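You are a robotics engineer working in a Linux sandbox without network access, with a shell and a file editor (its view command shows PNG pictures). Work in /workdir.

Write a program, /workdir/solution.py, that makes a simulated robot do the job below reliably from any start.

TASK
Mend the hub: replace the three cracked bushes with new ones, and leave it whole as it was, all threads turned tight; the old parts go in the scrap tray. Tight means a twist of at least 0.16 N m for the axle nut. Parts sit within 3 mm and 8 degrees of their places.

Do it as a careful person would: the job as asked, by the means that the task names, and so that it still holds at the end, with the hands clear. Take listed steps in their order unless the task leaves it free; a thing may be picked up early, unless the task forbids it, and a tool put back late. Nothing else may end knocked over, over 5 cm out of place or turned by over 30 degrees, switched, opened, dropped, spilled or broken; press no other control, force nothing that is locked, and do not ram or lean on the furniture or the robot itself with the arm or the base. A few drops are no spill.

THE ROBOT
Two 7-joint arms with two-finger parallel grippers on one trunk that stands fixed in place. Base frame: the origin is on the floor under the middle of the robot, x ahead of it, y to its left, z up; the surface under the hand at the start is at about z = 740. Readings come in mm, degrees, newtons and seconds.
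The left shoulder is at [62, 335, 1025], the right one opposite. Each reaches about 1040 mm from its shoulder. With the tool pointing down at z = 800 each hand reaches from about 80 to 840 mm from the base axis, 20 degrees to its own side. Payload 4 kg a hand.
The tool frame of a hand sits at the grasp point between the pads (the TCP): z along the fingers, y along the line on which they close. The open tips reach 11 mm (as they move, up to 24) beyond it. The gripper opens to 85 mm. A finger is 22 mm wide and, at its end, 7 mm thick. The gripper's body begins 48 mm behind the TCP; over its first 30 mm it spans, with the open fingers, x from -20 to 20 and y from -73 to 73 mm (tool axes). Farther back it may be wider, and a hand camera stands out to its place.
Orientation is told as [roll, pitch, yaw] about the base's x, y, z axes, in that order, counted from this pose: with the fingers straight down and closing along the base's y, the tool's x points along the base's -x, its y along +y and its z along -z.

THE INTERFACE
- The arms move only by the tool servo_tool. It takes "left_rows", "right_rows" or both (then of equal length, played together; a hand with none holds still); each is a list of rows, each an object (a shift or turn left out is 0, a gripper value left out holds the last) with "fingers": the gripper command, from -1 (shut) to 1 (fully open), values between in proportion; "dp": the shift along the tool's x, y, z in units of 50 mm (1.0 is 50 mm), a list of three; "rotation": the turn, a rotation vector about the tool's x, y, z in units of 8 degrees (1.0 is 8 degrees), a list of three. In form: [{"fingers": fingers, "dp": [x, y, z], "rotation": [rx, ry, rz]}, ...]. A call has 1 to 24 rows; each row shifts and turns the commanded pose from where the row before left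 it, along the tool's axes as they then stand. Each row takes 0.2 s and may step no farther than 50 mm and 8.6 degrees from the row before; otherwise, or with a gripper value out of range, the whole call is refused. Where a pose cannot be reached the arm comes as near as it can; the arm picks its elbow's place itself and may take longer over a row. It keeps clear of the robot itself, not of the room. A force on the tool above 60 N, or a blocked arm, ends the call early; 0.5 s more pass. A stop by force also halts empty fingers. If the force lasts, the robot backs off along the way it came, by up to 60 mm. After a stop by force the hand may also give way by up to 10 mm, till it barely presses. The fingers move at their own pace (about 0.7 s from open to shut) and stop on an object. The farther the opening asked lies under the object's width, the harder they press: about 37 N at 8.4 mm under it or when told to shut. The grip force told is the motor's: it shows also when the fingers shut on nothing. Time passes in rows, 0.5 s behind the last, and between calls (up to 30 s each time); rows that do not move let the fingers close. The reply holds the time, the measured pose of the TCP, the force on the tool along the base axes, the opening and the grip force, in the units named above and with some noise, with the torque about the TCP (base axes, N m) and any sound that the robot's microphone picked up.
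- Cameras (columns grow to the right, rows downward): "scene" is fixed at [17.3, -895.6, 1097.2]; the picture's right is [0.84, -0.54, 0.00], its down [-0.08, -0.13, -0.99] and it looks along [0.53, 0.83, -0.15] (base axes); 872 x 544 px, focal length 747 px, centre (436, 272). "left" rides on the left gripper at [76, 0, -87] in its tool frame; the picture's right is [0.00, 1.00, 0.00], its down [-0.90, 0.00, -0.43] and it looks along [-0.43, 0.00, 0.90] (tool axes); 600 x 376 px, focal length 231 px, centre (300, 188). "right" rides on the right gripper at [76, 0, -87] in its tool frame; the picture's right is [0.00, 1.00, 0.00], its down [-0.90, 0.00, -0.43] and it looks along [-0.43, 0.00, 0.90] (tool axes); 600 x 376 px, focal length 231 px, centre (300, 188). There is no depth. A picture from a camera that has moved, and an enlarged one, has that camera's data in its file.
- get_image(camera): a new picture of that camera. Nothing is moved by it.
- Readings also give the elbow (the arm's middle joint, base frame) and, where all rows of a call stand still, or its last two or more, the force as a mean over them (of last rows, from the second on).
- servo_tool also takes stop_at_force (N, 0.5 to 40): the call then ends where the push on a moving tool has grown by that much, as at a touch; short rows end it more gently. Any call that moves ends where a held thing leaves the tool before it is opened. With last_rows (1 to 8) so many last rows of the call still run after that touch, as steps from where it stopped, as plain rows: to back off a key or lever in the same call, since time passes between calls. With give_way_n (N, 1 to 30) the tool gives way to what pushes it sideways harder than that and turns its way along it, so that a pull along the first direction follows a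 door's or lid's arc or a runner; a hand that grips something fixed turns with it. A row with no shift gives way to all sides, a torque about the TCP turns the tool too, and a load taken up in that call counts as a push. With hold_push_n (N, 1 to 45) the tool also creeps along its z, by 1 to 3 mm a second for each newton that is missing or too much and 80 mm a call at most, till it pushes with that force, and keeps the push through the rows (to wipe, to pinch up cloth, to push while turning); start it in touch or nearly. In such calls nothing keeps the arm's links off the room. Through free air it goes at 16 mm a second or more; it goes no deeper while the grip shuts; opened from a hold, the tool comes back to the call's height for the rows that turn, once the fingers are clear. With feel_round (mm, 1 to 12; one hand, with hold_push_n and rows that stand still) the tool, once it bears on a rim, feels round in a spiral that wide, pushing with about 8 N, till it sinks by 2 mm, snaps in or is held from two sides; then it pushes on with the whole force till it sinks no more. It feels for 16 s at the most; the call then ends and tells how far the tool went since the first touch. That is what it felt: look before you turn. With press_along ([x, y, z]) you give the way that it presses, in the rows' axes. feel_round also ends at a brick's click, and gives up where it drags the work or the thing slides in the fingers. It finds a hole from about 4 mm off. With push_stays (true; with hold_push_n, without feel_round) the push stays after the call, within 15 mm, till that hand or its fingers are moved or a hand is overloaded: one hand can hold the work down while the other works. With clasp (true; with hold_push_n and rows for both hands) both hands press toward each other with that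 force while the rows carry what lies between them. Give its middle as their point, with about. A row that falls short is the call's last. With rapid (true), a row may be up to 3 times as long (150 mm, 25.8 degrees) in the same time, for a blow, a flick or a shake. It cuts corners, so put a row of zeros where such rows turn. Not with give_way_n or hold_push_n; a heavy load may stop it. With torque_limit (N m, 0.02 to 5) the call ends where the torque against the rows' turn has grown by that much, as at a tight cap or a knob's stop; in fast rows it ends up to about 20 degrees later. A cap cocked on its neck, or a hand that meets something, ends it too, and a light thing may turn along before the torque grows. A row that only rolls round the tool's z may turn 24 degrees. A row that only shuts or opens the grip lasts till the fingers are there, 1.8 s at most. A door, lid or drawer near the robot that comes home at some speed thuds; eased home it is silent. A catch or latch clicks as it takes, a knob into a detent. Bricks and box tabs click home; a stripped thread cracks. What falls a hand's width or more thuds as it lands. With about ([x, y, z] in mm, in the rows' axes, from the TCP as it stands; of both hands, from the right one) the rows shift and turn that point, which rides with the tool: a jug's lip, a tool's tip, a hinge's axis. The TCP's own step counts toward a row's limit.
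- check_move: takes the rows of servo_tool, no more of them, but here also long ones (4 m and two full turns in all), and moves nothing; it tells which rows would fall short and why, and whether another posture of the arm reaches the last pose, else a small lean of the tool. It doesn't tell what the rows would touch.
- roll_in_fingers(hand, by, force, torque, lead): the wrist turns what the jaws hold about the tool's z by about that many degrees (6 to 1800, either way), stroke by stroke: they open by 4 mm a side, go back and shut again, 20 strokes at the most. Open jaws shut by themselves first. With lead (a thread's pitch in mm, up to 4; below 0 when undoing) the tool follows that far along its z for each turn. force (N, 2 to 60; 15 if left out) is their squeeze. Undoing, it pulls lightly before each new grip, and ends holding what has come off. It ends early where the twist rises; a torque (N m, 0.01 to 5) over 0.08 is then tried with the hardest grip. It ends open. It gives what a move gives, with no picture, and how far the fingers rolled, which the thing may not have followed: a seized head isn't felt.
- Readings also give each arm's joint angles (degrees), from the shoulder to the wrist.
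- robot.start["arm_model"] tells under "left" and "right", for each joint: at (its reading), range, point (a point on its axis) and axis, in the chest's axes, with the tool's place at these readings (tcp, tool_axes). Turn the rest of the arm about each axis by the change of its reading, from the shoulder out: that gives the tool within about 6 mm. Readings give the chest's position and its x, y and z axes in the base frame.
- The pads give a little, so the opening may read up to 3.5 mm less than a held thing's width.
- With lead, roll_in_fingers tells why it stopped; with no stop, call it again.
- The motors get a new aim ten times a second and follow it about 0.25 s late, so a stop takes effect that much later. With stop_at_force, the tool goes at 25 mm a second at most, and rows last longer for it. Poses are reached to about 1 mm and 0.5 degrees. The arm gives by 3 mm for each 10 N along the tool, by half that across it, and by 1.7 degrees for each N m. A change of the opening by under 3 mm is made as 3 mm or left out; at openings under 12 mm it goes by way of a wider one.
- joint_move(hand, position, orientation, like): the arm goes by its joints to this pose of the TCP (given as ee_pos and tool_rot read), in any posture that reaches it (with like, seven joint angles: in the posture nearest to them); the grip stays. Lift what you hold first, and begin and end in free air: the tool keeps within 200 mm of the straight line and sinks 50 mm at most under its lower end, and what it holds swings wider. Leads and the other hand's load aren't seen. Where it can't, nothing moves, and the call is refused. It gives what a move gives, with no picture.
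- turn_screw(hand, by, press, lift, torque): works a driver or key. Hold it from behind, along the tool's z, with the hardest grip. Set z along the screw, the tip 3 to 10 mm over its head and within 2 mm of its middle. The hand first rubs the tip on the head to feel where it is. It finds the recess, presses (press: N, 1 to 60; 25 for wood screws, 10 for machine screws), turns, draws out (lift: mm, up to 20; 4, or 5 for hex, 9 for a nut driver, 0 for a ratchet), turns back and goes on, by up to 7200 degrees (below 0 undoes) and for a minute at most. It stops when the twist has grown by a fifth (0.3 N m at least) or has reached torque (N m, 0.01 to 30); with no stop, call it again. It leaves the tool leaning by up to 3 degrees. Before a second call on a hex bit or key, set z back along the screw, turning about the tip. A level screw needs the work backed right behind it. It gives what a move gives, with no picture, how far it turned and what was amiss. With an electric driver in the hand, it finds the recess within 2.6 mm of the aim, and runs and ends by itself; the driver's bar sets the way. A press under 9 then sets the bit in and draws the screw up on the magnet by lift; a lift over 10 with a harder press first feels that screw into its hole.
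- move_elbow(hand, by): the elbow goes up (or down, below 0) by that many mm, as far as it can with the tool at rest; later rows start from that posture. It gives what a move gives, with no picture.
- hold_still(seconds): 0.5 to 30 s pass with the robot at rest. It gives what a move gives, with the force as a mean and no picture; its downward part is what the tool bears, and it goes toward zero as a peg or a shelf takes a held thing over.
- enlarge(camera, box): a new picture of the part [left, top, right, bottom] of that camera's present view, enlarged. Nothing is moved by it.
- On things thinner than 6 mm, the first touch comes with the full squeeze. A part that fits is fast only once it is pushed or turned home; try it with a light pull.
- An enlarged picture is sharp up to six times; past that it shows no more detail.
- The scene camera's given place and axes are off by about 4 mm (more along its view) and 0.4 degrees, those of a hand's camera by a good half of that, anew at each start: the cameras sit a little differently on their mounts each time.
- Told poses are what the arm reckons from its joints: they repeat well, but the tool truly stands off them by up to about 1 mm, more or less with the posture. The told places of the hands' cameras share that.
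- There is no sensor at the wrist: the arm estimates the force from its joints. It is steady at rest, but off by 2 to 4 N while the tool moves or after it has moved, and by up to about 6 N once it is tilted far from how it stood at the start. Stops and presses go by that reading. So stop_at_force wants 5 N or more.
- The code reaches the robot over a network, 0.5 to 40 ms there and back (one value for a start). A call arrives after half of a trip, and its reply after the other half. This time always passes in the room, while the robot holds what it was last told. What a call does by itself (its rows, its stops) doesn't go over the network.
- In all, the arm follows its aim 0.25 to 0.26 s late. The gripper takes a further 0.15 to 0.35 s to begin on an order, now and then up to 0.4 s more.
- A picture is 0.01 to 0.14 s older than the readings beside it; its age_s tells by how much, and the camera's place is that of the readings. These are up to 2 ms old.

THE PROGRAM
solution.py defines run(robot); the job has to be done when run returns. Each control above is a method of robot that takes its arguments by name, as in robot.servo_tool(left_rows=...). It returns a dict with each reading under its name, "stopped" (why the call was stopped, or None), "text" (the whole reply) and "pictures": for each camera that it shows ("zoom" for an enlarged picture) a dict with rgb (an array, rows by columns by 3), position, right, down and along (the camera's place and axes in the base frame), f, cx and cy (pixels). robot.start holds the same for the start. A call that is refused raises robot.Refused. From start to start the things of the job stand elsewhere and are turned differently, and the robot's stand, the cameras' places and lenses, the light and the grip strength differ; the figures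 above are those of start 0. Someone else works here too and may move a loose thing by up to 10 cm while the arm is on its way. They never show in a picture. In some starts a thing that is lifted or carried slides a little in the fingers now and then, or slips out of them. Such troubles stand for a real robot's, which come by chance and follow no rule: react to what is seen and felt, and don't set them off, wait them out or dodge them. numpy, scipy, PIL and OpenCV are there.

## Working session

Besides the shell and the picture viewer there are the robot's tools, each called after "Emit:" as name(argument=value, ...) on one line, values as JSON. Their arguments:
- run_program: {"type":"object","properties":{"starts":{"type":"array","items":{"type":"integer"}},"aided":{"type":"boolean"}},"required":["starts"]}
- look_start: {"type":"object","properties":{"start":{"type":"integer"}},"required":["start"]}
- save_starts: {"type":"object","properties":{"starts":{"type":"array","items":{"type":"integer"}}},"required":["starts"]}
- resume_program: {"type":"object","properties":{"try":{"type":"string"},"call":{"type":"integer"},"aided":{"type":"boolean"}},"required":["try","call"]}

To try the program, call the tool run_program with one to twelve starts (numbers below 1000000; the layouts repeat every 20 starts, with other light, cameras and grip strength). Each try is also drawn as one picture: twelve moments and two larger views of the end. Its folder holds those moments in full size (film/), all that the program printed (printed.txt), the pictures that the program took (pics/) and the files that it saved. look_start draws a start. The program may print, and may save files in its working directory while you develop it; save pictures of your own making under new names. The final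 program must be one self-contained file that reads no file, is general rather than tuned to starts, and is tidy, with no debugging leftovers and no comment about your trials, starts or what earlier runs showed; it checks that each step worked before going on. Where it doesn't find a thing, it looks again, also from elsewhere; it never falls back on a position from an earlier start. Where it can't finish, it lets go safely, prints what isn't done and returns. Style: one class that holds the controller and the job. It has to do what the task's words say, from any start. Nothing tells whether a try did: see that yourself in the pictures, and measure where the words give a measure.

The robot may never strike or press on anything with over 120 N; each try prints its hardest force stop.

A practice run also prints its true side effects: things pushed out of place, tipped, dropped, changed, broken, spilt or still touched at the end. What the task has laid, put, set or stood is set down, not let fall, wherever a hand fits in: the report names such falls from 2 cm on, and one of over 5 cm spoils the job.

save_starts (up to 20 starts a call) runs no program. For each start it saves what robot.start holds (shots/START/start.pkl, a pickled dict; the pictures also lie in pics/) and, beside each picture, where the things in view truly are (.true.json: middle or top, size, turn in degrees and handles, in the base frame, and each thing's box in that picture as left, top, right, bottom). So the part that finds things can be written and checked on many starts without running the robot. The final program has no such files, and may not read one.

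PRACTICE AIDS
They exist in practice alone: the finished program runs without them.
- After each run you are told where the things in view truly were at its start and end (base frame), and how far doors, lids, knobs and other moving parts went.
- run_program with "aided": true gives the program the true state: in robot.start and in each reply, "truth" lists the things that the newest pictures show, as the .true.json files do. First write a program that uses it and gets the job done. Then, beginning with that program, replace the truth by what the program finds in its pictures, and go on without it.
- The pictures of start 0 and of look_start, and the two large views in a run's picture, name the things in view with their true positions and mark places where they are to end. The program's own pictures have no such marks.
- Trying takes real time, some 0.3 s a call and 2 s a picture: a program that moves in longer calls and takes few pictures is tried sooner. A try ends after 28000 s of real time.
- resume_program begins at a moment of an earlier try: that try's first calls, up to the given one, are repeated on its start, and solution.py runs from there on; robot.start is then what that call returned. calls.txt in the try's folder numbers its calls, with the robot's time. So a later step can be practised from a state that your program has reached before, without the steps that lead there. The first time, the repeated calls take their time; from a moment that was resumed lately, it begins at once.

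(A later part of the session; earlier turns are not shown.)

```bash
cd /workdir/dev; wc -l job.py; sed -n 1,420p job.py
```

```text
1160 job.py
"""Mends the rear hub: takes it apart, changes its three cracked bushes and builds it up again.

The right hand does the work. Its camera finds the parts by fitting edge models to enlarged pictures.
Lengths are in mm and angles in degrees. A pose of the hand is [x, y, z, yaw, lean]; a lean above 0
raises the hand's camera. A thing has a place (its middle) and a turn (its axes as columns).
"""
from collections import namedtuple
from contextlib import suppress
from dataclasses import dataclass, field

import cv2
import numpy as np
from scipy.optimize import minimize
from scipy.spatial.transform import Rotation

X, Y, Z = LEVEL = np.eye(3)
UP = np.array([0, 0, 1.0, 0, 0])

TABLE_TOP, BOARD_TOP, TRAY_FLOOR, PLATE_TOP, HUB_TOP, AXLE_TOP = 740, 752, 756, 764, 826, 904
SEAT_HEIGHT = {"bush": 825, "carrier": 844, "collar": 876, "washer": 886, "nut": 893.75}
POCKET_CIRCLE = 41
THREAD_PITCH, THREAD_START = 1.75, 904
NUT_TORQUE = 0.4

WRIST_LENGTH, WRIST_RANGE = 309, (340, 722)
HOVER = 35
VIEWPOINTS = ((0, 0), (110, -120), (110, 120), (-110, -120), (-110, 120))

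Shape = namedtuple("Shape", "name radius height edges walls symmetry width depth", defaults=((), 0, 0, 0))


@dataclass(eq=False)
class Thing:
    """What is known of a thing. Hold is its place and turn in the tool's axes, seat where it was last being put."""
    name: str
    shape: Shape = None
    place: np.ndarray = None
    turn: np.ndarray = field(default_factory=LEVEL.copy)
    hold: tuple = None
    seat: np.ndarray = None
    cracked: bool = False


class Obstructed(RuntimeError):
    """The hand has met something that it didn't know of."""


# Geometry

def turned(axis, degrees):
    return Rotation.from_rotvec(np.multiply(axis, degrees), degrees=True).as_matrix()


def rotation_vector(turn):
    return Rotation.from_matrix(turn).as_rotvec(degrees=True)


def heading(vector):
    return np.degrees(np.arctan2(vector[1], vector[0]))


def wrapped(angle, period=360):
    return (angle + period / 2) % period - period / 2


def tilt(turn):
    return np.degrees(np.arccos(np.clip(turn[2, 2], -1, 1)))


def lying(turn):
    return 45 < tilt(turn) < 135


def askew(turn):
    return 10 < tilt(turn) % 90 < 80


def apart(a, b):
    """The distance of places as seen from above."""
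    return np.linalg.norm(np.asarray(a)[..., :2] - np.asarray(b)[..., :2], axis=-1)


def directions(vectors):
    return vectors / np.linalg.norm(vectors, axis=-1, keepdims=True)


def grid(*axes):
    return np.stack(np.meshgrid(*axes), -1).reshape(-1, len(axes)).astype(float)


def around(radii, count, phase=0.0):
    """Points at equal angles round the origin, at the radii taken in turn."""
    angle = np.radians(phase + np.arange(count) * 360 / count)
    return np.resize(radii, count)[:, None] * np.c_[np.cos(angle), np.sin(angle)]


def tool_turn(pose):
    return turned(Z, pose[3]) @ turned(Y, pose[4]) @ np.diag([-1, 1, -1])


def prism(thing, top, at=(0, 0), half=(0, 0), radius=0):
    """An upright obstacle whose outline is a rounded rectangle in the thing's axes."""
    return [*(thing.place + thing.turn @ (*at, 0))[:2], np.radians(heading(thing.turn[:, 0])), *half, radius, top]


def gaps(points, prisms):
    """The sideways distance of each point from each prism, below 0 inside it."""
    x, y, angle, half_x, half_y, radius, _ = prisms.T
    dx, dy = points[:, :1] - x, points[:, 1:2] - y
    u = np.abs(dx * np.cos(angle) + dy * np.sin(angle)) - half_x
    v = np.abs(dy * np.cos(angle) - dx * np.sin(angle)) - half_y
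    return np.hypot(np.maximum(u, 0), np.maximum(v, 0)) + np.minimum(np.maximum(u, v), 0) - radius


def tip_reach(opening):
    """How far the fingertips stand beyond the TCP."""
    return np.interp(opening, (17, 28, 44, 60, 85), (24.2, 23.6, 22, 19, 11))


def hand_points(opening):
    """Points on the edges and lower faces of the boxes that enclose the hand, in tool axes."""
    y, tip = opening / 2, tip_reach(opening)
    boxes = [(-20, 20, -min(y + 42, 73), min(y + 42, 73), -78, -44), (-44, 44, -44, 44, -350, -74),
             (40, 100, -23, 23, -180, -67), (-60, -37, -19, 19, -112, -67)]
    for side in (1, -1):
        boxes += [(-11, 11, side * y, side * (y + 9), tip - 10, tip), (-11, 11, side * y, side * (y + 13), -12, tip - 10),
                  (-19, 19, side * y, side * (y + 26), -48, -10)]
    points = []
    for box in np.reshape(boxes, (-1, 3, 2)):
        block = grid(*(np.linspace(a, b, int(abs(b - a) / 8) + 2) for a, b in box))
        faces = (block[:, :, None] == box).any(2)
        points.append(block[(faces.sum(1) > 1) | (block[:, 2] == box[2, 1])])
    return np.concatenate(points)


# Edge models of the parts

def edge_rows(points, tangents, top, side):
    """Edge samples: the point, its tangent and the normals of the faces from which it can be seen."""
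    outward = np.cross(tangents, Z)
    flat = np.broadcast_to(Z * top, points.shape)
    return np.stack([points, tangents, flat if top else outward, outward if side else flat], 1)


def ring(radius, z, top=1, side=False, at=(0, 0)):
    outward = np.pad(around(1, int(np.clip(3 * radius, 16, 64)), 3), ((0, 0), (0, 1)))
    return edge_rows(radius * outward + (*at, z), np.cross(Z, outward), top, side)


def polygon(corners, z, count, side=False):
    starts = np.array([(*corner, z) for corner in corners], float)
    sides = np.roll(starts, -1, 0) - starts
    shares = np.arange(1, count + 1) / (count + 1)
    points = (starts[:, None] + shares[:, None] * sides[:, None]).reshape(-1, 3)
    return edge_rows(points, np.repeat(directions(sides), count, 0), 1, side)


def rectangle(x, y, z, count):
    return polygon([(x, y), (-x, y), (-x, -y), (x, -y)], z, count)


def uprights(corners, heights):
    points = np.array([(*corner, z) for corner in corners for z in heights])
    outward = directions(points * (1, 1, 0))
    return np.stack([points, np.broadcast_to(Z, points.shape), outward @ turned(Z, 15), outward @ turned(Z, -15)], 1)


def both_ends(*rings):
    return [ring(radius, end * z, end, side) for radius, z, side in rings for end in (1, -1)]


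def model(name, radius, height, edges, **more):
    return Shape(name, radius, height, np.concatenate(edges).astype(np.float32), **more)


BUSH = model("bush", 14, 26, both_ends((14, 11.6, True), (12.6, 13, False), (7.5, 13, False), (5.4, 12, False)),
             walls=[(14, -11, 11)], width=28, depth=10.5)
COLLAR = model("collar", 11, 16, both_ends((11, 7.8, True), (7.4, 8, False), (6.4, 7, False)),
               walls=[(11, -7, 7)], width=22, depth=12)
WASHER = model("washer", 15, 4, both_ends((14.9, 1.8, True), (7.2, 2, False)), width=30, depth=6)
NUT = model("nut", 12, 11.5, [polygon(around(10.97, 6), 5.75, 5, True), uprights(around(10.97, 6), (-2, 0, 2, 4)),
                              *both_ends((6.3, 5.75, False)), ring(12, -3.8, 0, True), ring(12, -5.5, -1, True)],
            symmetry=60, width=19, depth=8)
BOSS = model("carrier", 50, 48, [ring(21, 24), ring(29.8, 3.7), ring(22.3, 4.8, 0, True)], walls=[(22, 6, 22)])
CARRIER = model("carrier", 74, 48, [BOSS.edges, *[ring(7.7, 3.2, at=at) for at in around(55.7, 4)],
                                    *[ring(7, 9, at=at) for at in around(40.8, 4, 45)],
                                    polygon(around((75, 66.7), 72), 3.2, 1)], symmetry=90, width=44, depth=15)
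TRAY = model("tray", 82, 30, [rectangle(65, 50, 15, 12), rectangle(62, 47, 15, 12)], symmetry=180)
BOARD = model("board", 322, 12, [rectangle(160, 280, 6, 30)], symmetry=180)


def extent(shape, turn, sign):
    """How far a turned part reaches above (1) or below (-1) its middle."""
    upright = abs(turn[2, 2])
    return sign * (shape.height / 2 * upright + shape.radius * np.sqrt(max(1 - upright ** 2, 0)))


def rests(shape):
    """The turns in which a part is likely to come to rest. The carrier, known by its boss, may lean on something."""
    if shape is BOSS:
        return attitudes(shape)
    standing = [turned(Z, yaw) for yaw in range(0, shape.symmetry or 1, 15)]
    if shape is NUT:
        return standing + [turn @ turned(X, 180) for turn in standing] + [turned(Z, yaw) @ turned(Y, 83) for yaw in range(0, 360, 20)]
    return standing + [turned(Z, yaw) @ turned(Y, 90) for yaw in range(0, 180, 15) if shape.walls]


def attitudes(shape):
    """Turns about 18 degrees apart that cover all the ways in which a part can lean."""
    return [turned(axis, lean) @ turned(Z, spin) for lean in range(0, {"nut": 181, "carrier": 55}.get(shape.name, 91), 18)
            for axis in np.pad(around(1, int(20 * np.sin(np.radians(lean))) + 1), ((0, 0), (0, 1)))
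            for spin in range(0, shape.symmetry or 1, 20)]


# Vision

def project(picture, points):
    rays = np.asarray(points, float) - picture["position"]
    scale = picture["f"] / np.maximum(rays @ picture["along"], 1.0)
    return np.stack([picture["cx"] + scale * (rays @ picture["right"]), picture["cy"] + scale * (rays @ picture["down"])], -1)


def sample(picture, image, points):
    """The image's values at the places where the picture shows these points."""
    pixels = (project(picture, points) - 0.5).astype(np.float32)
    return np.concatenate([cv2.remap(image, part[None], None, cv2.INTER_LINEAR)[0]
                           for part in np.array_split(pixels, len(pixels) // 30000 + 1)])


def edge_field(picture, blur):
    """The picture's thin edges with their doubled direction, spread over so many pixels."""
    fields = picture.setdefault("fields", {})
    if not fields:
        light = cv2.GaussianBlur(np.log(picture["rgb"].astype(np.float32) + 25), (0, 0), 0.9)
        dx, dy = (cv2.Sobel(light, -1, *order) / 8 for order in ((1, 0), (0, 1)))
        thin = cv2.Canny(*((d * 1e4).astype(np.int16) for d in (dx, dy)), 60, 100, L2gradient=True) > 0
        doubled = ((dx + 1j * dy) ** 2).mean(2)
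        doubled *= thin / (np.abs(doubled) + 0.012 ** 2)
        fields[0] = np.dstack([doubled.real, doubled.imag]).astype(np.float32)
    if blur not in fields:
        fields[blur] = cv2.GaussianBlur(fields[0], (0, 0), blur) * (2.5 * blur)
    return fields[blur]


def match(picture, shape, places, turns, blur, evenly=False):
    """How well the shape's visible edges lie on the picture's edges, up to about 1, for each of many poses.

    Evenly, the worst of four edge directions counts, so that straight lines can't pass for a part.
    """
    camera = np.array([picture[k] for k in ("right", "down", "along")], np.float32)
    turns = (camera @ np.reshape(turns, (-1, 3, 3))).astype(np.float32)
    places = ((np.reshape(places, (-1, 3)) - picture["position"]) @ camera.T).astype(np.float32)[:, None]
    points, tangents, *normals = (shape.edges[:, k] @ turns.transpose(0, 2, 1) for k in range(4))
    points = points + places
    tangents = np.broadcast_to(tangents, points.shape)
    seen = np.minimum(*((normal * points).sum(2) for normal in normals)) < -0.1 * points[..., 2]
    axis = turns[:, None, :, 2]
    for radius, low, high in shape.walls:
        across = np.cross(axis, places)
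        across *= radius / (np.linalg.norm(across, axis=2, keepdims=True) + 1e-6)
        line = places + axis * np.linspace(low, high, len(shape.edges) // 40 + 2, dtype=np.float32)[:, None]
        outline = np.concatenate([line + across, line - across], 1)
        points = np.concatenate([points, outline], 1)
        tangents = np.concatenate([tangents, np.broadcast_to(axis, outline.shape)], 1)
        seen = np.concatenate([seen, np.ones(outline.shape[:2], bool)], 1)
    u, v = (points[..., k] / np.maximum(points[..., 2], 1) for k in (0, 1))
    du, dv = tangents[..., 0] - u * tangents[..., 2], tangents[..., 1] - v * tangents[..., 2]
    field = cv2.remap(edge_field(picture, blur), u * float(picture["f"]) + float(picture["cx"] - 0.5),
                      v * float(picture["f"]) + float(picture["cy"] - 0.5), cv2.INTER_LINEAR)
    cos, sin = np.array([dv * dv - du * du, -2 * du * dv]) / (du * du + dv * dv + 1e-6)
    agreement = np.tanh(field[..., 0] * cos + field[..., 1] * sin) / np.tanh(1)
    weights = [seen * (1 + lobe) ** 2 for lobe in (cos, -cos, sin, -sin)] if evenly else [seen]
    return np.min([(agreement * weight).sum(1) / np.maximum(weight.sum(1), 0.1 * seen.shape[1]) for weight in weights], 0)


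def fit(picture, shape, place, turn, shifts=(), turns=(), pivot=None):
    """The best place and turn near the given ones, and its score. Shifts and turns are vectors as long as the search is wide."""
    pivot = place if pivot is None else pivot
    moves = np.array([(*shift, 0, 0, 0) for shift in shifts] + [(0, 0, 0, *spin) for spin in np.radians(turns)])
    points = place + shape.edges[:, 0] @ turn.T
    nudged = [points + 0.01 * (move[:3] + np.cross(move[3:], points - pivot)) for move in moves]
    pixels = 100 * np.linalg.norm(project(picture, nudged) - project(picture, points), axis=2).max(1)

    def poses(steps):
        move = np.reshape(steps / pixels, (-1, len(moves))) @ moves
        spin = Rotation.from_rotvec(move[:, 3:]).as_matrix()
        return pivot + move[:, :3] + spin @ (place - pivot), spin @ turn

    blur = 1.5
    while np.prod(2 * np.ceil(pixels / (1.5 * blur)) + 1) > 6000:
        blur *= 1.25
    trials = grid(*(np.linspace(-p, p, 2 * int(np.ceil(p / (1.5 * blur))) + 1) for p in pixels))
    steps = trials[np.argmax(match(picture, shape, *poses(trials), blur))]
    while True:
        simplex = steps + blur * np.vstack([np.zeros(len(steps)), np.eye(len(steps))])
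        best = minimize(lambda s: -match(picture, shape, *poses(s), blur)[0], steps, method="Nelder-Mead",
                        options={"initial_simplex": simplex, "xatol": 0.05 * blur, "fatol": 1e-3})
        steps = best.x
        if blur <= 1.5:
            return poses(steps)[0][0], poses(steps)[1][0], -best.fun
        blur = max(1.5, blur / 2.25)


def fit_freely(picture, shape, place, reach):
    """Like fit, for a part that may lean in any way, anywhere within reach of the place."""
    ray = directions(place - picture["position"])
    across = directions(np.cross(picture["down"], ray))
    upward = np.cross(across, ray)
    step = max(shape.radius / 12, 1.5)
    places = place + grid(*[np.arange(-reach, reach + 1, step)] * 2) @ (across, upward)
    blur = round(0.6 * step * picture["f"] / np.linalg.norm(place - picture["position"]), 1)
    turns, best = attitudes(shape), (place, LEVEL, 0)
    scores = np.array([match(picture, shape._replace(edges=shape.edges[::3]), places, turn, blur, True) for turn in turns])
    for k in np.argsort(-scores.max(1))[:8]:
        spins = 8 * turns[k].T[:3 if shape.symmetry else 2]
        found, turn, _ = fit(picture, shape, places[scores[k].argmax()], turns[k], [step * across, step * upward, 10 * ray], spins)
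        score = match(picture, shape, found, turn, 1.5, True)[0]
        if score > best[2] and np.linalg.norm(found - place) < reach + 14:
            best = found, turn, score
    return best


def spot(picture, shape, supports, count):
    """The likeliest few poses of a part that rests on any of these points, roughly, as (place, turn, score)."""
    turns, found = rests(shape), []
    sparse = shape._replace(edges=shape.edges[::3])
    scores = np.array([match(picture, sparse, supports - Z * extent(shape, turn, -1), turn, 2.2, True) for turn in turns])
    for _ in range(count):
        k, best = np.unravel_index(scores.argmax(), scores.shape)
        found.append((supports[best] - Z * extent(shape, turns[k], -1), turns[k], scores[k, best]))
        scores[:, apart(supports, supports[best]) < 1.2 * shape.radius] = 0
    return found


def has_edges(picture, points, radius):
    """Whether the picture shows any amount of edges within this radius of each point."""
    size = int(2 * radius * picture["f"] / np.linalg.norm(points.mean(0) - picture["position"]))
    return sample(picture, cv2.blur(np.linalg.norm(edge_field(picture, 0), axis=2), (size, size)) * size, points) > 1.2


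def distinct(sightings):
    """The sightings, the best first, without second ones of the same place."""
    ranked = sorted(sightings, key=lambda sighting: -sighting[2])
    return [s for k, s in enumerate(ranked) if all(apart(s[0], better[0]) > 20 for better in ranked[:k])]


def rustiness(picture, shape, place, turn):
    """How much redder than blue a part looks at the end that faces the camera."""
    height = shape.height * np.sign((picture["position"] - place) @ turn[:, 2])
    points = np.concatenate([ring(0.75 * shape.radius, share * height)[:, 0] for share in (0.45, 0.25)])
    red, _, blue = np.median(sample(picture, picture["rgb"], place + points @ turn.T), 0)
    return (red - blue) / (red + blue + 40)


class HubRepair:
    def __init__(self, robot):
        self.robot = robot
        self.reading = robot.start
        self.shoulders = {hand: np.add(robot.start["chest position"], robot.start["arm_model"][hand]["point"][0] * (X + Y))
                          for hand in ("left", "right")}
        tcp, turn = self.tool()
        camera = robot.start["pictures"]["right"]
        self.lens = {k: camera[k] for k in ("f", "cx", "cy")}
        self.camera = {k: turn.T @ (camera[k] - tcp * (k == "position")) for k in ("position", "right", "down", "along")}
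        self.mount_error = np.zeros(3)
        self.colour_cast = 0
        self.aim = self.commanded = None
        self.cramped = False
        self.opening = self.reading["right_width"]
        self.board = self.hub = self.held = None
        self.tray = Thing("scrap tray", TRAY)
        self.stack = self.carrier, self.collar, self.washer, self.nut = [Thing(s.name, s) for s in (CARRIER, COLLAR, WASHER, NUT)]
        self.spares = [Thing("new bush", BUSH) for _ in range(3)]
        self.fitted = [Thing("old bush", BUSH) for _ in range(4)]
        self.parts = self.stack + self.spares + self.fitted
        self.pockets, self.blocked = [], []

    # The arm

    def tool(self):
        """The measured place and turn of the TCP."""
        turn = Rotation.from_euler("xyz", self.reading["right_tool_rot"], degrees=True).as_matrix()
        return np.array(self.reading["right_ee_pos"], float), turn @ np.diag([-1, 1, -1])

    def bearing(self, place):
        return heading(place[:2] - self.shoulders["right"][:2])

    def take_stock(self):
        """Go on from the pose at which the hand really stands."""
        tcp, turn = self.commanded = self.tool()
        rough = self.bearing(tcp) - 180 + self.reading["right_joint angles"][6]
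        yaw = rough + wrapped(heading(turn[:, 1]) - 90 - rough)
        self.aim = np.array([*tcp, yaw, np.degrees(np.arctan2(turn[2, 0], -turn[2, 2]))])

    def unfold(self, hand, place, yaw):
        """Bring an arm to a pose by its joints, with the elbow up and in line with the hand."""
        side = 1 if hand == "right" else -1
        bearing = heading(np.subtract(place, self.shoulders[hand]))
        posture = [side * bearing, 25, 0, 90, 0, 65, wrapped(180 + side * (yaw - bearing))]
        self.reading = self.robot.joint_move(hand=hand, position=np.array(place, float).tolist(),
                                             orientation=[0, 0, wrapped(float(yaw))], like=np.array(posture).tolist())
        self.take_stock()

    def play(self, rows, **limits):
        """Play rows; True if one of the limits ended them. Any other stop, or a lost part, is an error."""
        self.reading = self.robot.servo_tool(right_rows=rows, **limits)
        stopped = self.reading["stopped"] or ""
        if self.held and ("left the tool" in stopped or self.reading["right_width"] < self.span() - 4):
            lost, self.held = self.held, None
            raise RuntimeError(f"the {lost.name} left the fingers")
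        if any("out of reach" in key for key in self.reading):
            self.cramped = True
            raise RuntimeError("the arm fell short")
        if stopped and "asked" not in stopped and "feel_round" not in limits:
            raise RuntimeError(stopped)
        return bool(stopped)

    def move(self, *poses, step=35, opening=None, **limits):
        """Go through the poses in straight lines; True if a touch ended the move."""
        askew = np.linalg.norm(rotation_vector(self.commanded[1].T @ tool_turn(self.aim)))
```

```bash
cd /workdir/dev; sed -n 420,800p job.py
```

```text
        askew = np.linalg.norm(rotation_vector(self.commanded[1].T @ tool_turn(self.aim)))
        way = [self.aim] if askew > 1.4 else []
        for start, end in zip((self.aim, *poses), poses):
            count = max(np.linalg.norm((end - start)[:3]) / step, np.abs(end - start)[3:].sum() / 7, 1)
            way += list(np.linspace(start, end, int(np.ceil(count - 1e-6)) + 1)[1:])
        fingers = {} if opening is None or opening == self.opening else {"fingers": float(opening / 42.5 - 1)}
        self.opening = opening or self.opening
        for stretch in np.array_split(way, (len(way) + 23) // 24):
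            rows = []
            for self.aim in stretch:
                tcp, turn = self.commanded
                self.commanded = self.aim[:3], tool_turn(self.aim)
                rows.append({"dp": (turn.T @ (self.aim[:3] - tcp) / 50).tolist(),
                             "rotation": (rotation_vector(turn.T @ self.commanded[1]) / 8).tolist(), **fingers})
            if self.play(rows, **limits):
                self.aim[2] = self.commanded[0][2] = self.tool()[0][2]
                return True
        return False

    def settle(self, *poses, **more):
        """A move in free air, after which the measured pose corrects the reckoning of the commanded one."""
        self.move(*poses, **more)
        (tcp, turn), (told_tcp, told_turn) = self.commanded, self.tool()
        self.commanded = (tcp + told_tcp) / 2, turn @ turned(rotation_vector(turn.T @ told_turn), 0.5)

    def grip(self, opening):
        self.opening = opening
        self.play([{"fingers": float(opening / 42.5 - 1)}])

    def roll(self, by, first=(), **limits):
        """Turn the upright hand about its axis, after some first rows; True if the twist ended the turn."""
        count = int(abs(by) / 23.5) + 1
        if self.play([*first, *[{"rotation": [0, 0, float(-by / count / 8)]}] * count], **limits):
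            self.take_stock()
            return True
        self.aim = self.aim + (0, 0, 0, by, 0)
        self.commanded = self.commanded[0], self.commanded[1] @ turned(Z, -by)
        return False

    def picture(self, place=None, reach=None):
        """A picture of the hand's camera: whole, or enlarged to show what is within reach of a place."""
        tcp, turn = self.tool()
        if place is None:
            picture = self.robot.get_image(camera="right")["pictures"]["right"]
        else:
            camera = {**self.lens, **{k: turn @ v + tcp * (k == "position") for k, v in self.camera.items()}}
            size = 2 * np.array([camera["cx"], camera["cy"]])
            depth = max((place - camera["position"]) @ camera["along"], 50)
            part = size * np.clip(reach * camera["f"] / depth / camera["cy"], 1 / 6, 1)
            corner = np.clip(project(camera, place) - part / 2, 0, size - part)
            box = np.round([*corner, *(corner + part)]).astype(int).tolist()
            picture = self.robot.enlarge(camera="right", box=box)["pictures"]["zoom"]
        return {**picture, "position": picture["position"] + turn @ self.mount_error}

    # Room for the hand

    def surfaces(self, skip=None):
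        """What a part can lie on, besides the table."""
        prisms = [prism(self.board, BOARD_TOP, half=(160, 280)), prism(self.hub, PLATE_TOP, half=(75, 75)),
                  prism(self.hub, HUB_TOP, radius=71)]
        if self.tray.place is not None:
            prisms.append(prism(self.tray, TRAY_FLOOR, half=(63, 48)))
        if self.carrier in self.known_parts(skip):
            prisms.append(prism(self.carrier, self.carrier.place[2] + 3.2, radius=75))
            prisms += [prism(self.carrier, self.carrier.place[2] + 9, at, radius=7) for at in around(40.8, 4, 45)]
        return prisms

    def known_parts(self, skip=None):
        return [part for part in self.parts if part.place is not None and part is not skip and part is not self.held]

    def obstacles(self, skip=None):
        """All that the hand has to stay out of, with the card that leans behind the board."""
        prisms = self.surfaces(skip) + self.blocked
        prisms += [prism(self.hub, AXLE_TOP, radius=7), prism(self.hub, 760, (-140, -13), (27, 11))]
        prisms += [prism(self.board, TABLE_TOP + 1.8 * (d + 5), (320 + d, 0), (150, 330)) for d in range(0, 150, 10)]
        if self.tray.place is not None:
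            for side in (1, -1):
                prisms += [prism(self.tray, 783, (63.5 * side, 0), (1.5, 50)), prism(self.tray, 783, (0, 48.5 * side), (65, 1.5))]
        for part in self.known_parts(skip):
            radius = 22 if part.shape is CARRIER else part.shape.radius * (1 + 0.4 * np.sin(np.radians(tilt(part.turn))))
            prisms.append(prism(part, part.place[2] + extent(part.shape, part.turn, 1), radius=radius))
        return np.array(prisms)

    def basket_zone(self):
        """Where the washing basket may stand; the hand enters it only when it has to, and then feeling its way."""
        return np.array([prism(self.board, 845, (80, 485), (240, 150)), prism(self.board, 880, (80, 525), (240, 150))])

    def outline(self, opening):
        """Points of the hand and of what it holds, in tool axes."""
        if not self.held:
            return hand_points(opening)
        offset, turn = self.held.hold
        shape = self.held.shape
        sizes = grid(np.arange(shape.radius, 0, -18), np.linspace(-0.5, 0.5, 3) * shape.height)
        return np.vstack([hand_points(opening), offset + np.concatenate([ring(*size)[:, 0] for size in sizes]) @ turn.T])

    def wrist(self, pose):
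        """Where the wrist is in this pose, counted from the shoulder."""
        return pose[:3] - WRIST_LENGTH * tool_turn(pose)[:, 2] - self.shoulders["right"]

    def reaches(self, pose):
        bearing = self.bearing(pose[:3])
        spans = np.linalg.norm([self.wrist(pose), self.wrist(pose + 2 * HOVER * UP)], axis=1)
        return bearing - 340 <= pose[3] <= bearing - 20 and WRIST_RANGE[0] < spans.min() and spans.max() < WRIST_RANGE[1]

    def roomiest(self, poses, outline, target=None):
        """Of these poses one that the arm reaches with room to spare, the first one's lean and a free view of the target."""
        obstacles, basket, enough = self.obstacles(target), self.basket_zone(), 12

        def room(points, prisms):
            tall = prisms[prisms[:, 6] > points[:, 2].min()]
            return np.where(points[:, 2:] < tall[:, 6], gaps(points, tall), enough).min(initial=enough)

        def worth(spare):
            return min(3 * spare - 8, spare / 2 + 2)

        def cost(pose):
            return 0.5 * abs(pose[4] - poses[0][4]) + 0.005 * abs(pose[3] - self.aim[3])

        best, best_rating = None, -np.inf
        for pose in sorted(filter(self.reaches, poses), key=cost):
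            if worth(enough) - cost(pose) <= best_rating:
                break
            turn = tool_turn(pose)
            points = pose[:3] + outline @ turn.T
            spare = room(points, obstacles)
            rating = worth(spare) - cost(pose) - 0.3 * (enough - room(points, basket))
            if target:
                camera = pose[:3] + turn @ self.camera["position"] + HOVER * Z
                sight = np.linspace(camera, target.place + Z * target.shape.height / 2, 25)[:-4]
                rating -= 4 * (room(sight, obstacles) < 8)
            if spare > 0 and rating > best_rating:
                best, best_rating = pose, rating
        return best

    def within_reach(self, pose):
        """The pose, shifted toward or away from the shoulder as far as the arm needs it."""
        wrist = self.wrist(pose)
        span = np.sqrt(np.clip(wrist @ wrist, *np.square(WRIST_RANGE)) - wrist[2] ** 2)
        return pose + np.pad(wrist[:2] * (span / np.linalg.norm(wrist[:2]) - 1), (0, 3))

    def arch(self, goal, opening):
        """The lowest way to over a pose that clears everything, loose things out of their known places included."""
        change = np.abs(goal - self.aim)
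        way = np.linspace(self.aim, goal, int(max(apart(goal, self.aim) / 28, change[3:].sum() / 6.5)) + 2)
        prisms = np.vstack([self.obstacles(), self.basket_zone()])
        outline = self.outline(max(opening or 0, self.reading["right_width"]))
        for _ in range(3):
            for k, pose in enumerate(way):
                pose[:] = self.within_reach(pose) if 0 < k < len(way) - 1 else pose
                points = pose[:3] + outline @ tool_turn(pose).T
                ground = np.where(gaps(points, prisms) < 20, prisms[:, 6], BOARD_TOP + 32).max(1)
                pose[2] += max((ground + 12 - points[:, 2]).max(), 0)
            for _ in range(len(way) ** 2):
                way[1:-1, 2] = np.maximum(way[1:-1, 2], (way[:-2, 2] + way[2:, 2]) / 2)
        return way

    def travel(self, goal, opening=None):
        """Go to a pose: over everything if it is far, and feeling the way down to it."""
        change = np.abs(goal - self.aim)
        if change.max() < 0.1 and opening in (None, self.opening):
            return
        near = apart(goal, self.aim) < 12 and change[3:].sum() < 10
        way = [self.aim, goal + max(self.aim[2] - 12 - goal[2], 0) * UP] if near else self.arch(goal, opening)
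        if way[0][2] > self.aim[2] + 3:
            self.move(way[0], opening=opening)
        self.settle(*way[1:], opening=opening)
        if way[-1][2] > goal[2] and self.move(goal, step=5, stop_at_force=10):
            self.move(way[-1])
            raise Obstructed("the hand met something on its way down")

    # Finding things

    def overlook(self, shift=(0, 0)):
        """Hold the camera high over the hub, or lower and to one side of it."""
        middle = self.hub.place[:2] if self.hub else np.array([540, -100])
        pose = np.array([0, 0, 0, -180, 13.0])
        pose[:3] = (*(middle + shift), 1120 if any(shift) else 1170) - tool_turn(pose) @ self.camera["position"]
        (self.travel if self.hub else self.settle)(self.within_reach(pose), opening=None if self.held else 85)

    def find_hub(self):
        """The board narrows the search for the carrier, whose grey steel also shows the camera's colour cast."""
        for shift in VIEWPOINTS:
            self.overlook(shift)
            picture = self.picture()
            place, turn, _ = fit(picture, BOARD, np.array([500, -100, BOARD_TOP - 6.0]), LEVEL, [180 * X, 230 * Y], [15 * Z])
            supports = place + grid(np.arange(-100, 121, 3), np.arange(-220, 221, 3), [74]) @ turn.T
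            hub, pins, likeness = fit(picture, CARRIER, *spot(picture, CARRIER, supports, 1)[0][:2], [2 * X, 2 * Y], [45 * Z])
            place, turn, score = fit(picture, BOARD, np.array([hub[0] - 25, hub[1], place[2]]), turn, [10 * X, 10 * Y], [8 * Z])
            if likeness > 0.33 and score > 0.5:
                self.board, self.hub = Thing("board", BOARD, place, turn), Thing("hub", None, hub, turn)
                self.carrier.turn, self.colour_cast = pins, rustiness(picture, CARRIER, hub, pins)
                for part in self.stack:
                    part.place = self.seat(part.shape)
                return
        raise RuntimeError("the hub is not to be seen")

    def find_tray(self):
        for shift in VIEWPOINTS:
            self.overlook(shift)
            picture = self.picture()
            points = self.board.place + grid(np.arange(-240, 161, 4), np.arange(-380, 341, 4), [24]) @ self.board.turn.T
            red, green, blue = sample(picture, picture["rgb"], points).T.astype(float)
            points = points[(red > 2.2 * green) & (red > 2 * blue) & (np.abs(points - self.hub.place)[:, :2].max(1) > 90)]
            if len(points) > 200:
                guess = np.array([*np.median(points, 0)[:2], BOARD_TOP + TRAY.height / 2])
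                place, turn, score = fit(picture, TRAY, guess, LEVEL, [30 * X, 30 * Y], [90 * Z])
                if score > 0.7:
                    return self.shift_tray(place, turn)
        raise RuntimeError("the scrap tray is not to be seen")

    def shift_tray(self, place, turn):
        """Note where the tray now stands; what lies in it has gone along."""
        spin = turned(Z, wrapped(heading(turn[:, 0]) - heading(self.tray.turn[:, 0]), 180))
        for part in filter(self.in_tray, self.known_parts()):
            part.place, part.turn = place + spin @ (part.place - self.tray.place), spin @ part.turn
        self.tray.place, self.tray.turn = place, spin @ self.tray.turn

    def tray_stands(self):
        """Whether the tray, seen from close by, is still where it was."""
        place, turn, score = fit(self.picture(), TRAY, self.tray.place, self.tray.turn, [6 * X, 6 * Y], [4 * Z])
        if score > 0.42:
            self.shift_tray(place, turn)
        return score > 0.42

    def in_tray(self, thing):
        return self.tray.place is not None and (np.abs((thing.place - self.tray.place) @ self.tray.turn) < (55, 40, 12)).all()

    def sightings(self, thing, shift=(0, 0)):
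        """Where one viewpoint shows things of this kind besides the known ones, as (place, turn, score), the best first."""
        self.overlook(shift)
        shape, surfaces, prisms, candidates = thing.shape, np.array(self.surfaces(thing)), self.obstacles(thing), []
        for cell in self.board.place + (grid((-92, 96), (-265, 0, 265), [6]) + (shift[0] / 2, shift[1], 0)) @ self.board.turn.T:
            picture = self.picture(cell, 105 + shape.radius)
            supports = cell + grid(np.arange(-95, 96, 2.5), np.arange(-133, 135, 2.5), [0]) @ self.board.turn.T
            supports[:, 2] = np.where(gaps(supports, surfaces) < 0, surfaces[:, 6], TABLE_TOP).max(1)
            middles = supports + Z * shape.height / 2
            in_view = has_edges(picture, middles, shape.radius)
            for distance in (0, 12, 25, 45, 70, 100):
                sight = middles + distance * directions(picture["position"] - middles)
                in_view &= ((gaps(sight, prisms) > 3) | (prisms[:, 6] < sight[:, 2:])).all(1)
            if in_view.any():
                spotted = spot(picture, BOSS if shape is CARRIER else shape, supports[in_view], 6)
                candidates += [s for s in spotted if self.right_kind(thing, picture, *s[:2])]
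        found = [self.measure(thing, place, turn) for place, turn, score in distinct(candidates)[:8] if score > 0.3]
        return distinct(filter(None, found))

    def right_kind(self, thing, picture, place, turn):
        """Cracked bushes look rusty; all other parts but the brass collar are grey."""
        rusty = rustiness(picture, thing.shape, place, turn) > self.colour_cast + 0.13
        return thing.shape is COLLAR or rusty == thing.cracked

    def measure(self, thing, place, turn):
        """The (place, turn, score) of a thing from an enlarged picture; None if it isn't near this place."""
        shape, reach, captive = thing.shape, 10 + thing.shape.radius // 8, self.captive(place)
        picture = self.picture(place, 1.2 * shape.radius + reach)
        spin = [(shape.symmetry / 2 or 10) * Z] if shape.symmetry or lying(turn) else []
        found = fit(picture, shape, place, turn, [X, Y, reach * Z] if captive else [reach * X, reach * Y], spin)[:2]
        score = match(picture, shape, *found, 1.5, True)[0]
        enough = 0.38 if thing.cracked or captive and shape is COLLAR else 0.45 if captive and shape is BUSH else 0.52
        if score < (enough if captive else 0.72) or askew(turn):
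            *free, likeness = fit_freely(picture, shape, place, reach)
            if likeness > max(score + 0.05, enough + 0.1):
                found, score = free, likeness
        if score > enough and self.right_kind(thing, picture, *found) and not self.shows_other(thing, picture, found[0]):
            return *found, score

    def shows_other(self, thing, picture, place):
        """Whether what the picture shows at this place is one of the other small parts."""
        ray = directions(place - picture["position"])
        offsets = [part.place - place for part in self.known_parts(thing)
                   if part is not self.carrier and apart(part.place, self.hub.place) > 7]
        return any(np.linalg.norm(np.cross(offset, ray)) < 10 and abs(offset @ ray) < 35 for offset in offsets)

    def hover_over(self, thing):
        """Stand over a thing, ready to grasp it if there is room, and measure it; False if it is not there."""
        for rise in (0, 30, 70):
            pose = self.grasp_pose(thing, rise)
            if pose is not None:
                self.travel(pose + HOVER * UP, opening=thing.shape.width + 12)
                found = self.measure(thing, thing.place, thing.turn)
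                if found:
                    thing.place, thing.turn, _ = found
                return bool(found)
        return False

    def confirm(self, thing, sightings):
        """Look closely at one sighting after the other; True once one is the thing."""
        for thing.place, thing.turn, *_ in sightings:
            with suppress(Obstructed):
                if self.hover_over(thing):
                    return True
        thing.place = None
        return False

    def locate(self, thing):
        """Find a thing on the seat for which it was bound, where it was last, or anywhere else; end hovering over it."""
        guesses = [(thing.seat, LEVEL), (thing.place, thing.turn)]
        if thing.place is not None and self.captive(thing.place):
            guesses.reverse()
        if self.confirm(thing, [guess for guess in guesses if guess[0] is not None]):
            return
        self.find_tray()
        if not any(self.confirm(thing, self.sightings(thing, shift)[:3]) for shift in VIEWPOINTS):
            raise RuntimeError(f"the {thing.name} is not to be found")

    def calibrate(self):
        """See the nut from three sides: what turns with the hand in these measures is the camera's mounting error."""
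        pose = np.array([*self.hub.place[:2], AXLE_TOP + 45, self.bearing(self.hub.place) - 300, 0])
        self.travel(pose, opening=50)
        self.nut.place = self.seat(NUT)
        equations, measures = [], []
        for by in (0, 120, 120):
            self.roll(by)
            picture = self.picture(self.nut.place, 24)
            place, turn, _ = fit(picture, NUT, self.nut.place, self.nut.turn, [10 * X, 10 * Y], [30 * Z])
            ray = directions(place - picture["position"])
            place, self.nut.turn, score = fit(picture, NUT, place, turn, [X, Y, 7 * ray], [2 * Z])
            if score < 0.5:
                raise RuntimeError("the nut is not to be seen on the axle")
            equations.append(np.c_[X, Y, -self.tool()[1]])
            measures.append(place - SEAT_HEIGHT["nut"] * Z)
        solution = np.linalg.lstsq(np.vstack(equations), np.concatenate(measures), rcond=None)[0]
        if np.abs(np.vstack(equations) @ solution - np.concatenate(measures)).max() > 1.2:
            raise RuntimeError("the views of the nut disagree")
        self.hub.place[:2] = solution[:2]
        self.mount_error += solution[2:]
        for part in self.stack:
            part.place = self.seat(part.shape)

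    def seat(self, shape, offset=(0, 0)):
        return np.array([*(self.hub.place[:2] + offset), SEAT_HEIGHT[shape.name]])

    # Handling

    def grasp_pose(self, thing, rise=0):
        """A pose from which to grip a thing, or None. What is not upright is taken leaning, so that it can be stood up."""
        shape, axis, captive = thing.shape, thing.turn[:, 2], self.captive(thing.place)
        tipped = lying(thing.turn) or askew(thing.turn)

        def pose(lean, yaw, aside):
            turn = tool_turn((0, 0, 0, yaw, lean))
            if tipped:
                near_end = -axis * np.sign(np.round(axis @ turn[:, 2], 1))
                contact = thing.place + near_end * max(shape.height * (0.15 + 0.12 * abs(axis[2])), shape.height / 2 - 9)
                beyond = 4.5
            else:
                depth = min(shape.depth * (1 + (abs(lean) > 20)), shape.height + 2.5 * captive - 0.5)
                contact = thing.place + Z * (shape.height - depth) / 2
                beyond = (depth / 2 - 11 * abs(turn[2, 0])) / -turn[2, 2]
            return np.array([*(contact + turn @ (aside, 0, beyond - tip_reach(shape.width)) + rise * Z), yaw, lean])

        if tipped:
            first, either_end = heading(-axis), lying(thing.turn) and shape.walls
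            wanted = max(-tilt(thing.turn), -30) + np.array([0, -5, 10, 20, 30, 45, 60])
            choices = [(wanted, 180 if either_end else 360), ((0, 15, -15, 30, -30, 45, 55), 90 if either_end else 180)]
        else:
            first = heading(thing.turn[:, 1]) - 90 if shape.symmetry else self.aim[3]
            wanted = (-30,) if axis[2] < 0 else (0,) if shape is NUT and captive else (0, 8, -8, 16, -16, 28, -28)
            choices = [(leans, shape.symmetry or 15) for leans in (wanted, (0, 16, 28, 40, 52))]
        for (leans, step), asides in zip([*choices, ((0, 20, -20, 40, 55), 15)], ([0], [0, 5, -5], [0, 5, -5])):
            poses = [pose(*choice) for choice in grid(leans, first + np.arange(-720, 361, step), asides)]
            best = self.roomiest(poses, hand_points(shape.width + 12), thing)
            if best is not None:
                return best

    def captive(self, place):
        """Whether a part at this place is on the axle or in a pocket, where it can only move up and down."""
        return place[2] > HUB_TOP - 5 and apart([self.hub.place, *self.pockets], place).min() < 7

    def reach_for(self, thing):
        """From hovering over a thing, bring the open fingers down around it."""
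        pose = self.grasp_pose(thing)
        if pose is None:
            raise RuntimeError(f"there is no room to grasp the {thing.name}")
        self.travel(pose + HOVER * UP)
        loose = not self.captive(thing.place)
        if self.move(pose + 6 * UP, step=5, stop_at_force=8):
            tcp, turn = self.tool()
            for side in (1, -1) * loose:
                tip = tcp + turn @ (0, side * (self.opening / 2 + 5), tip_reach(self.opening))
```

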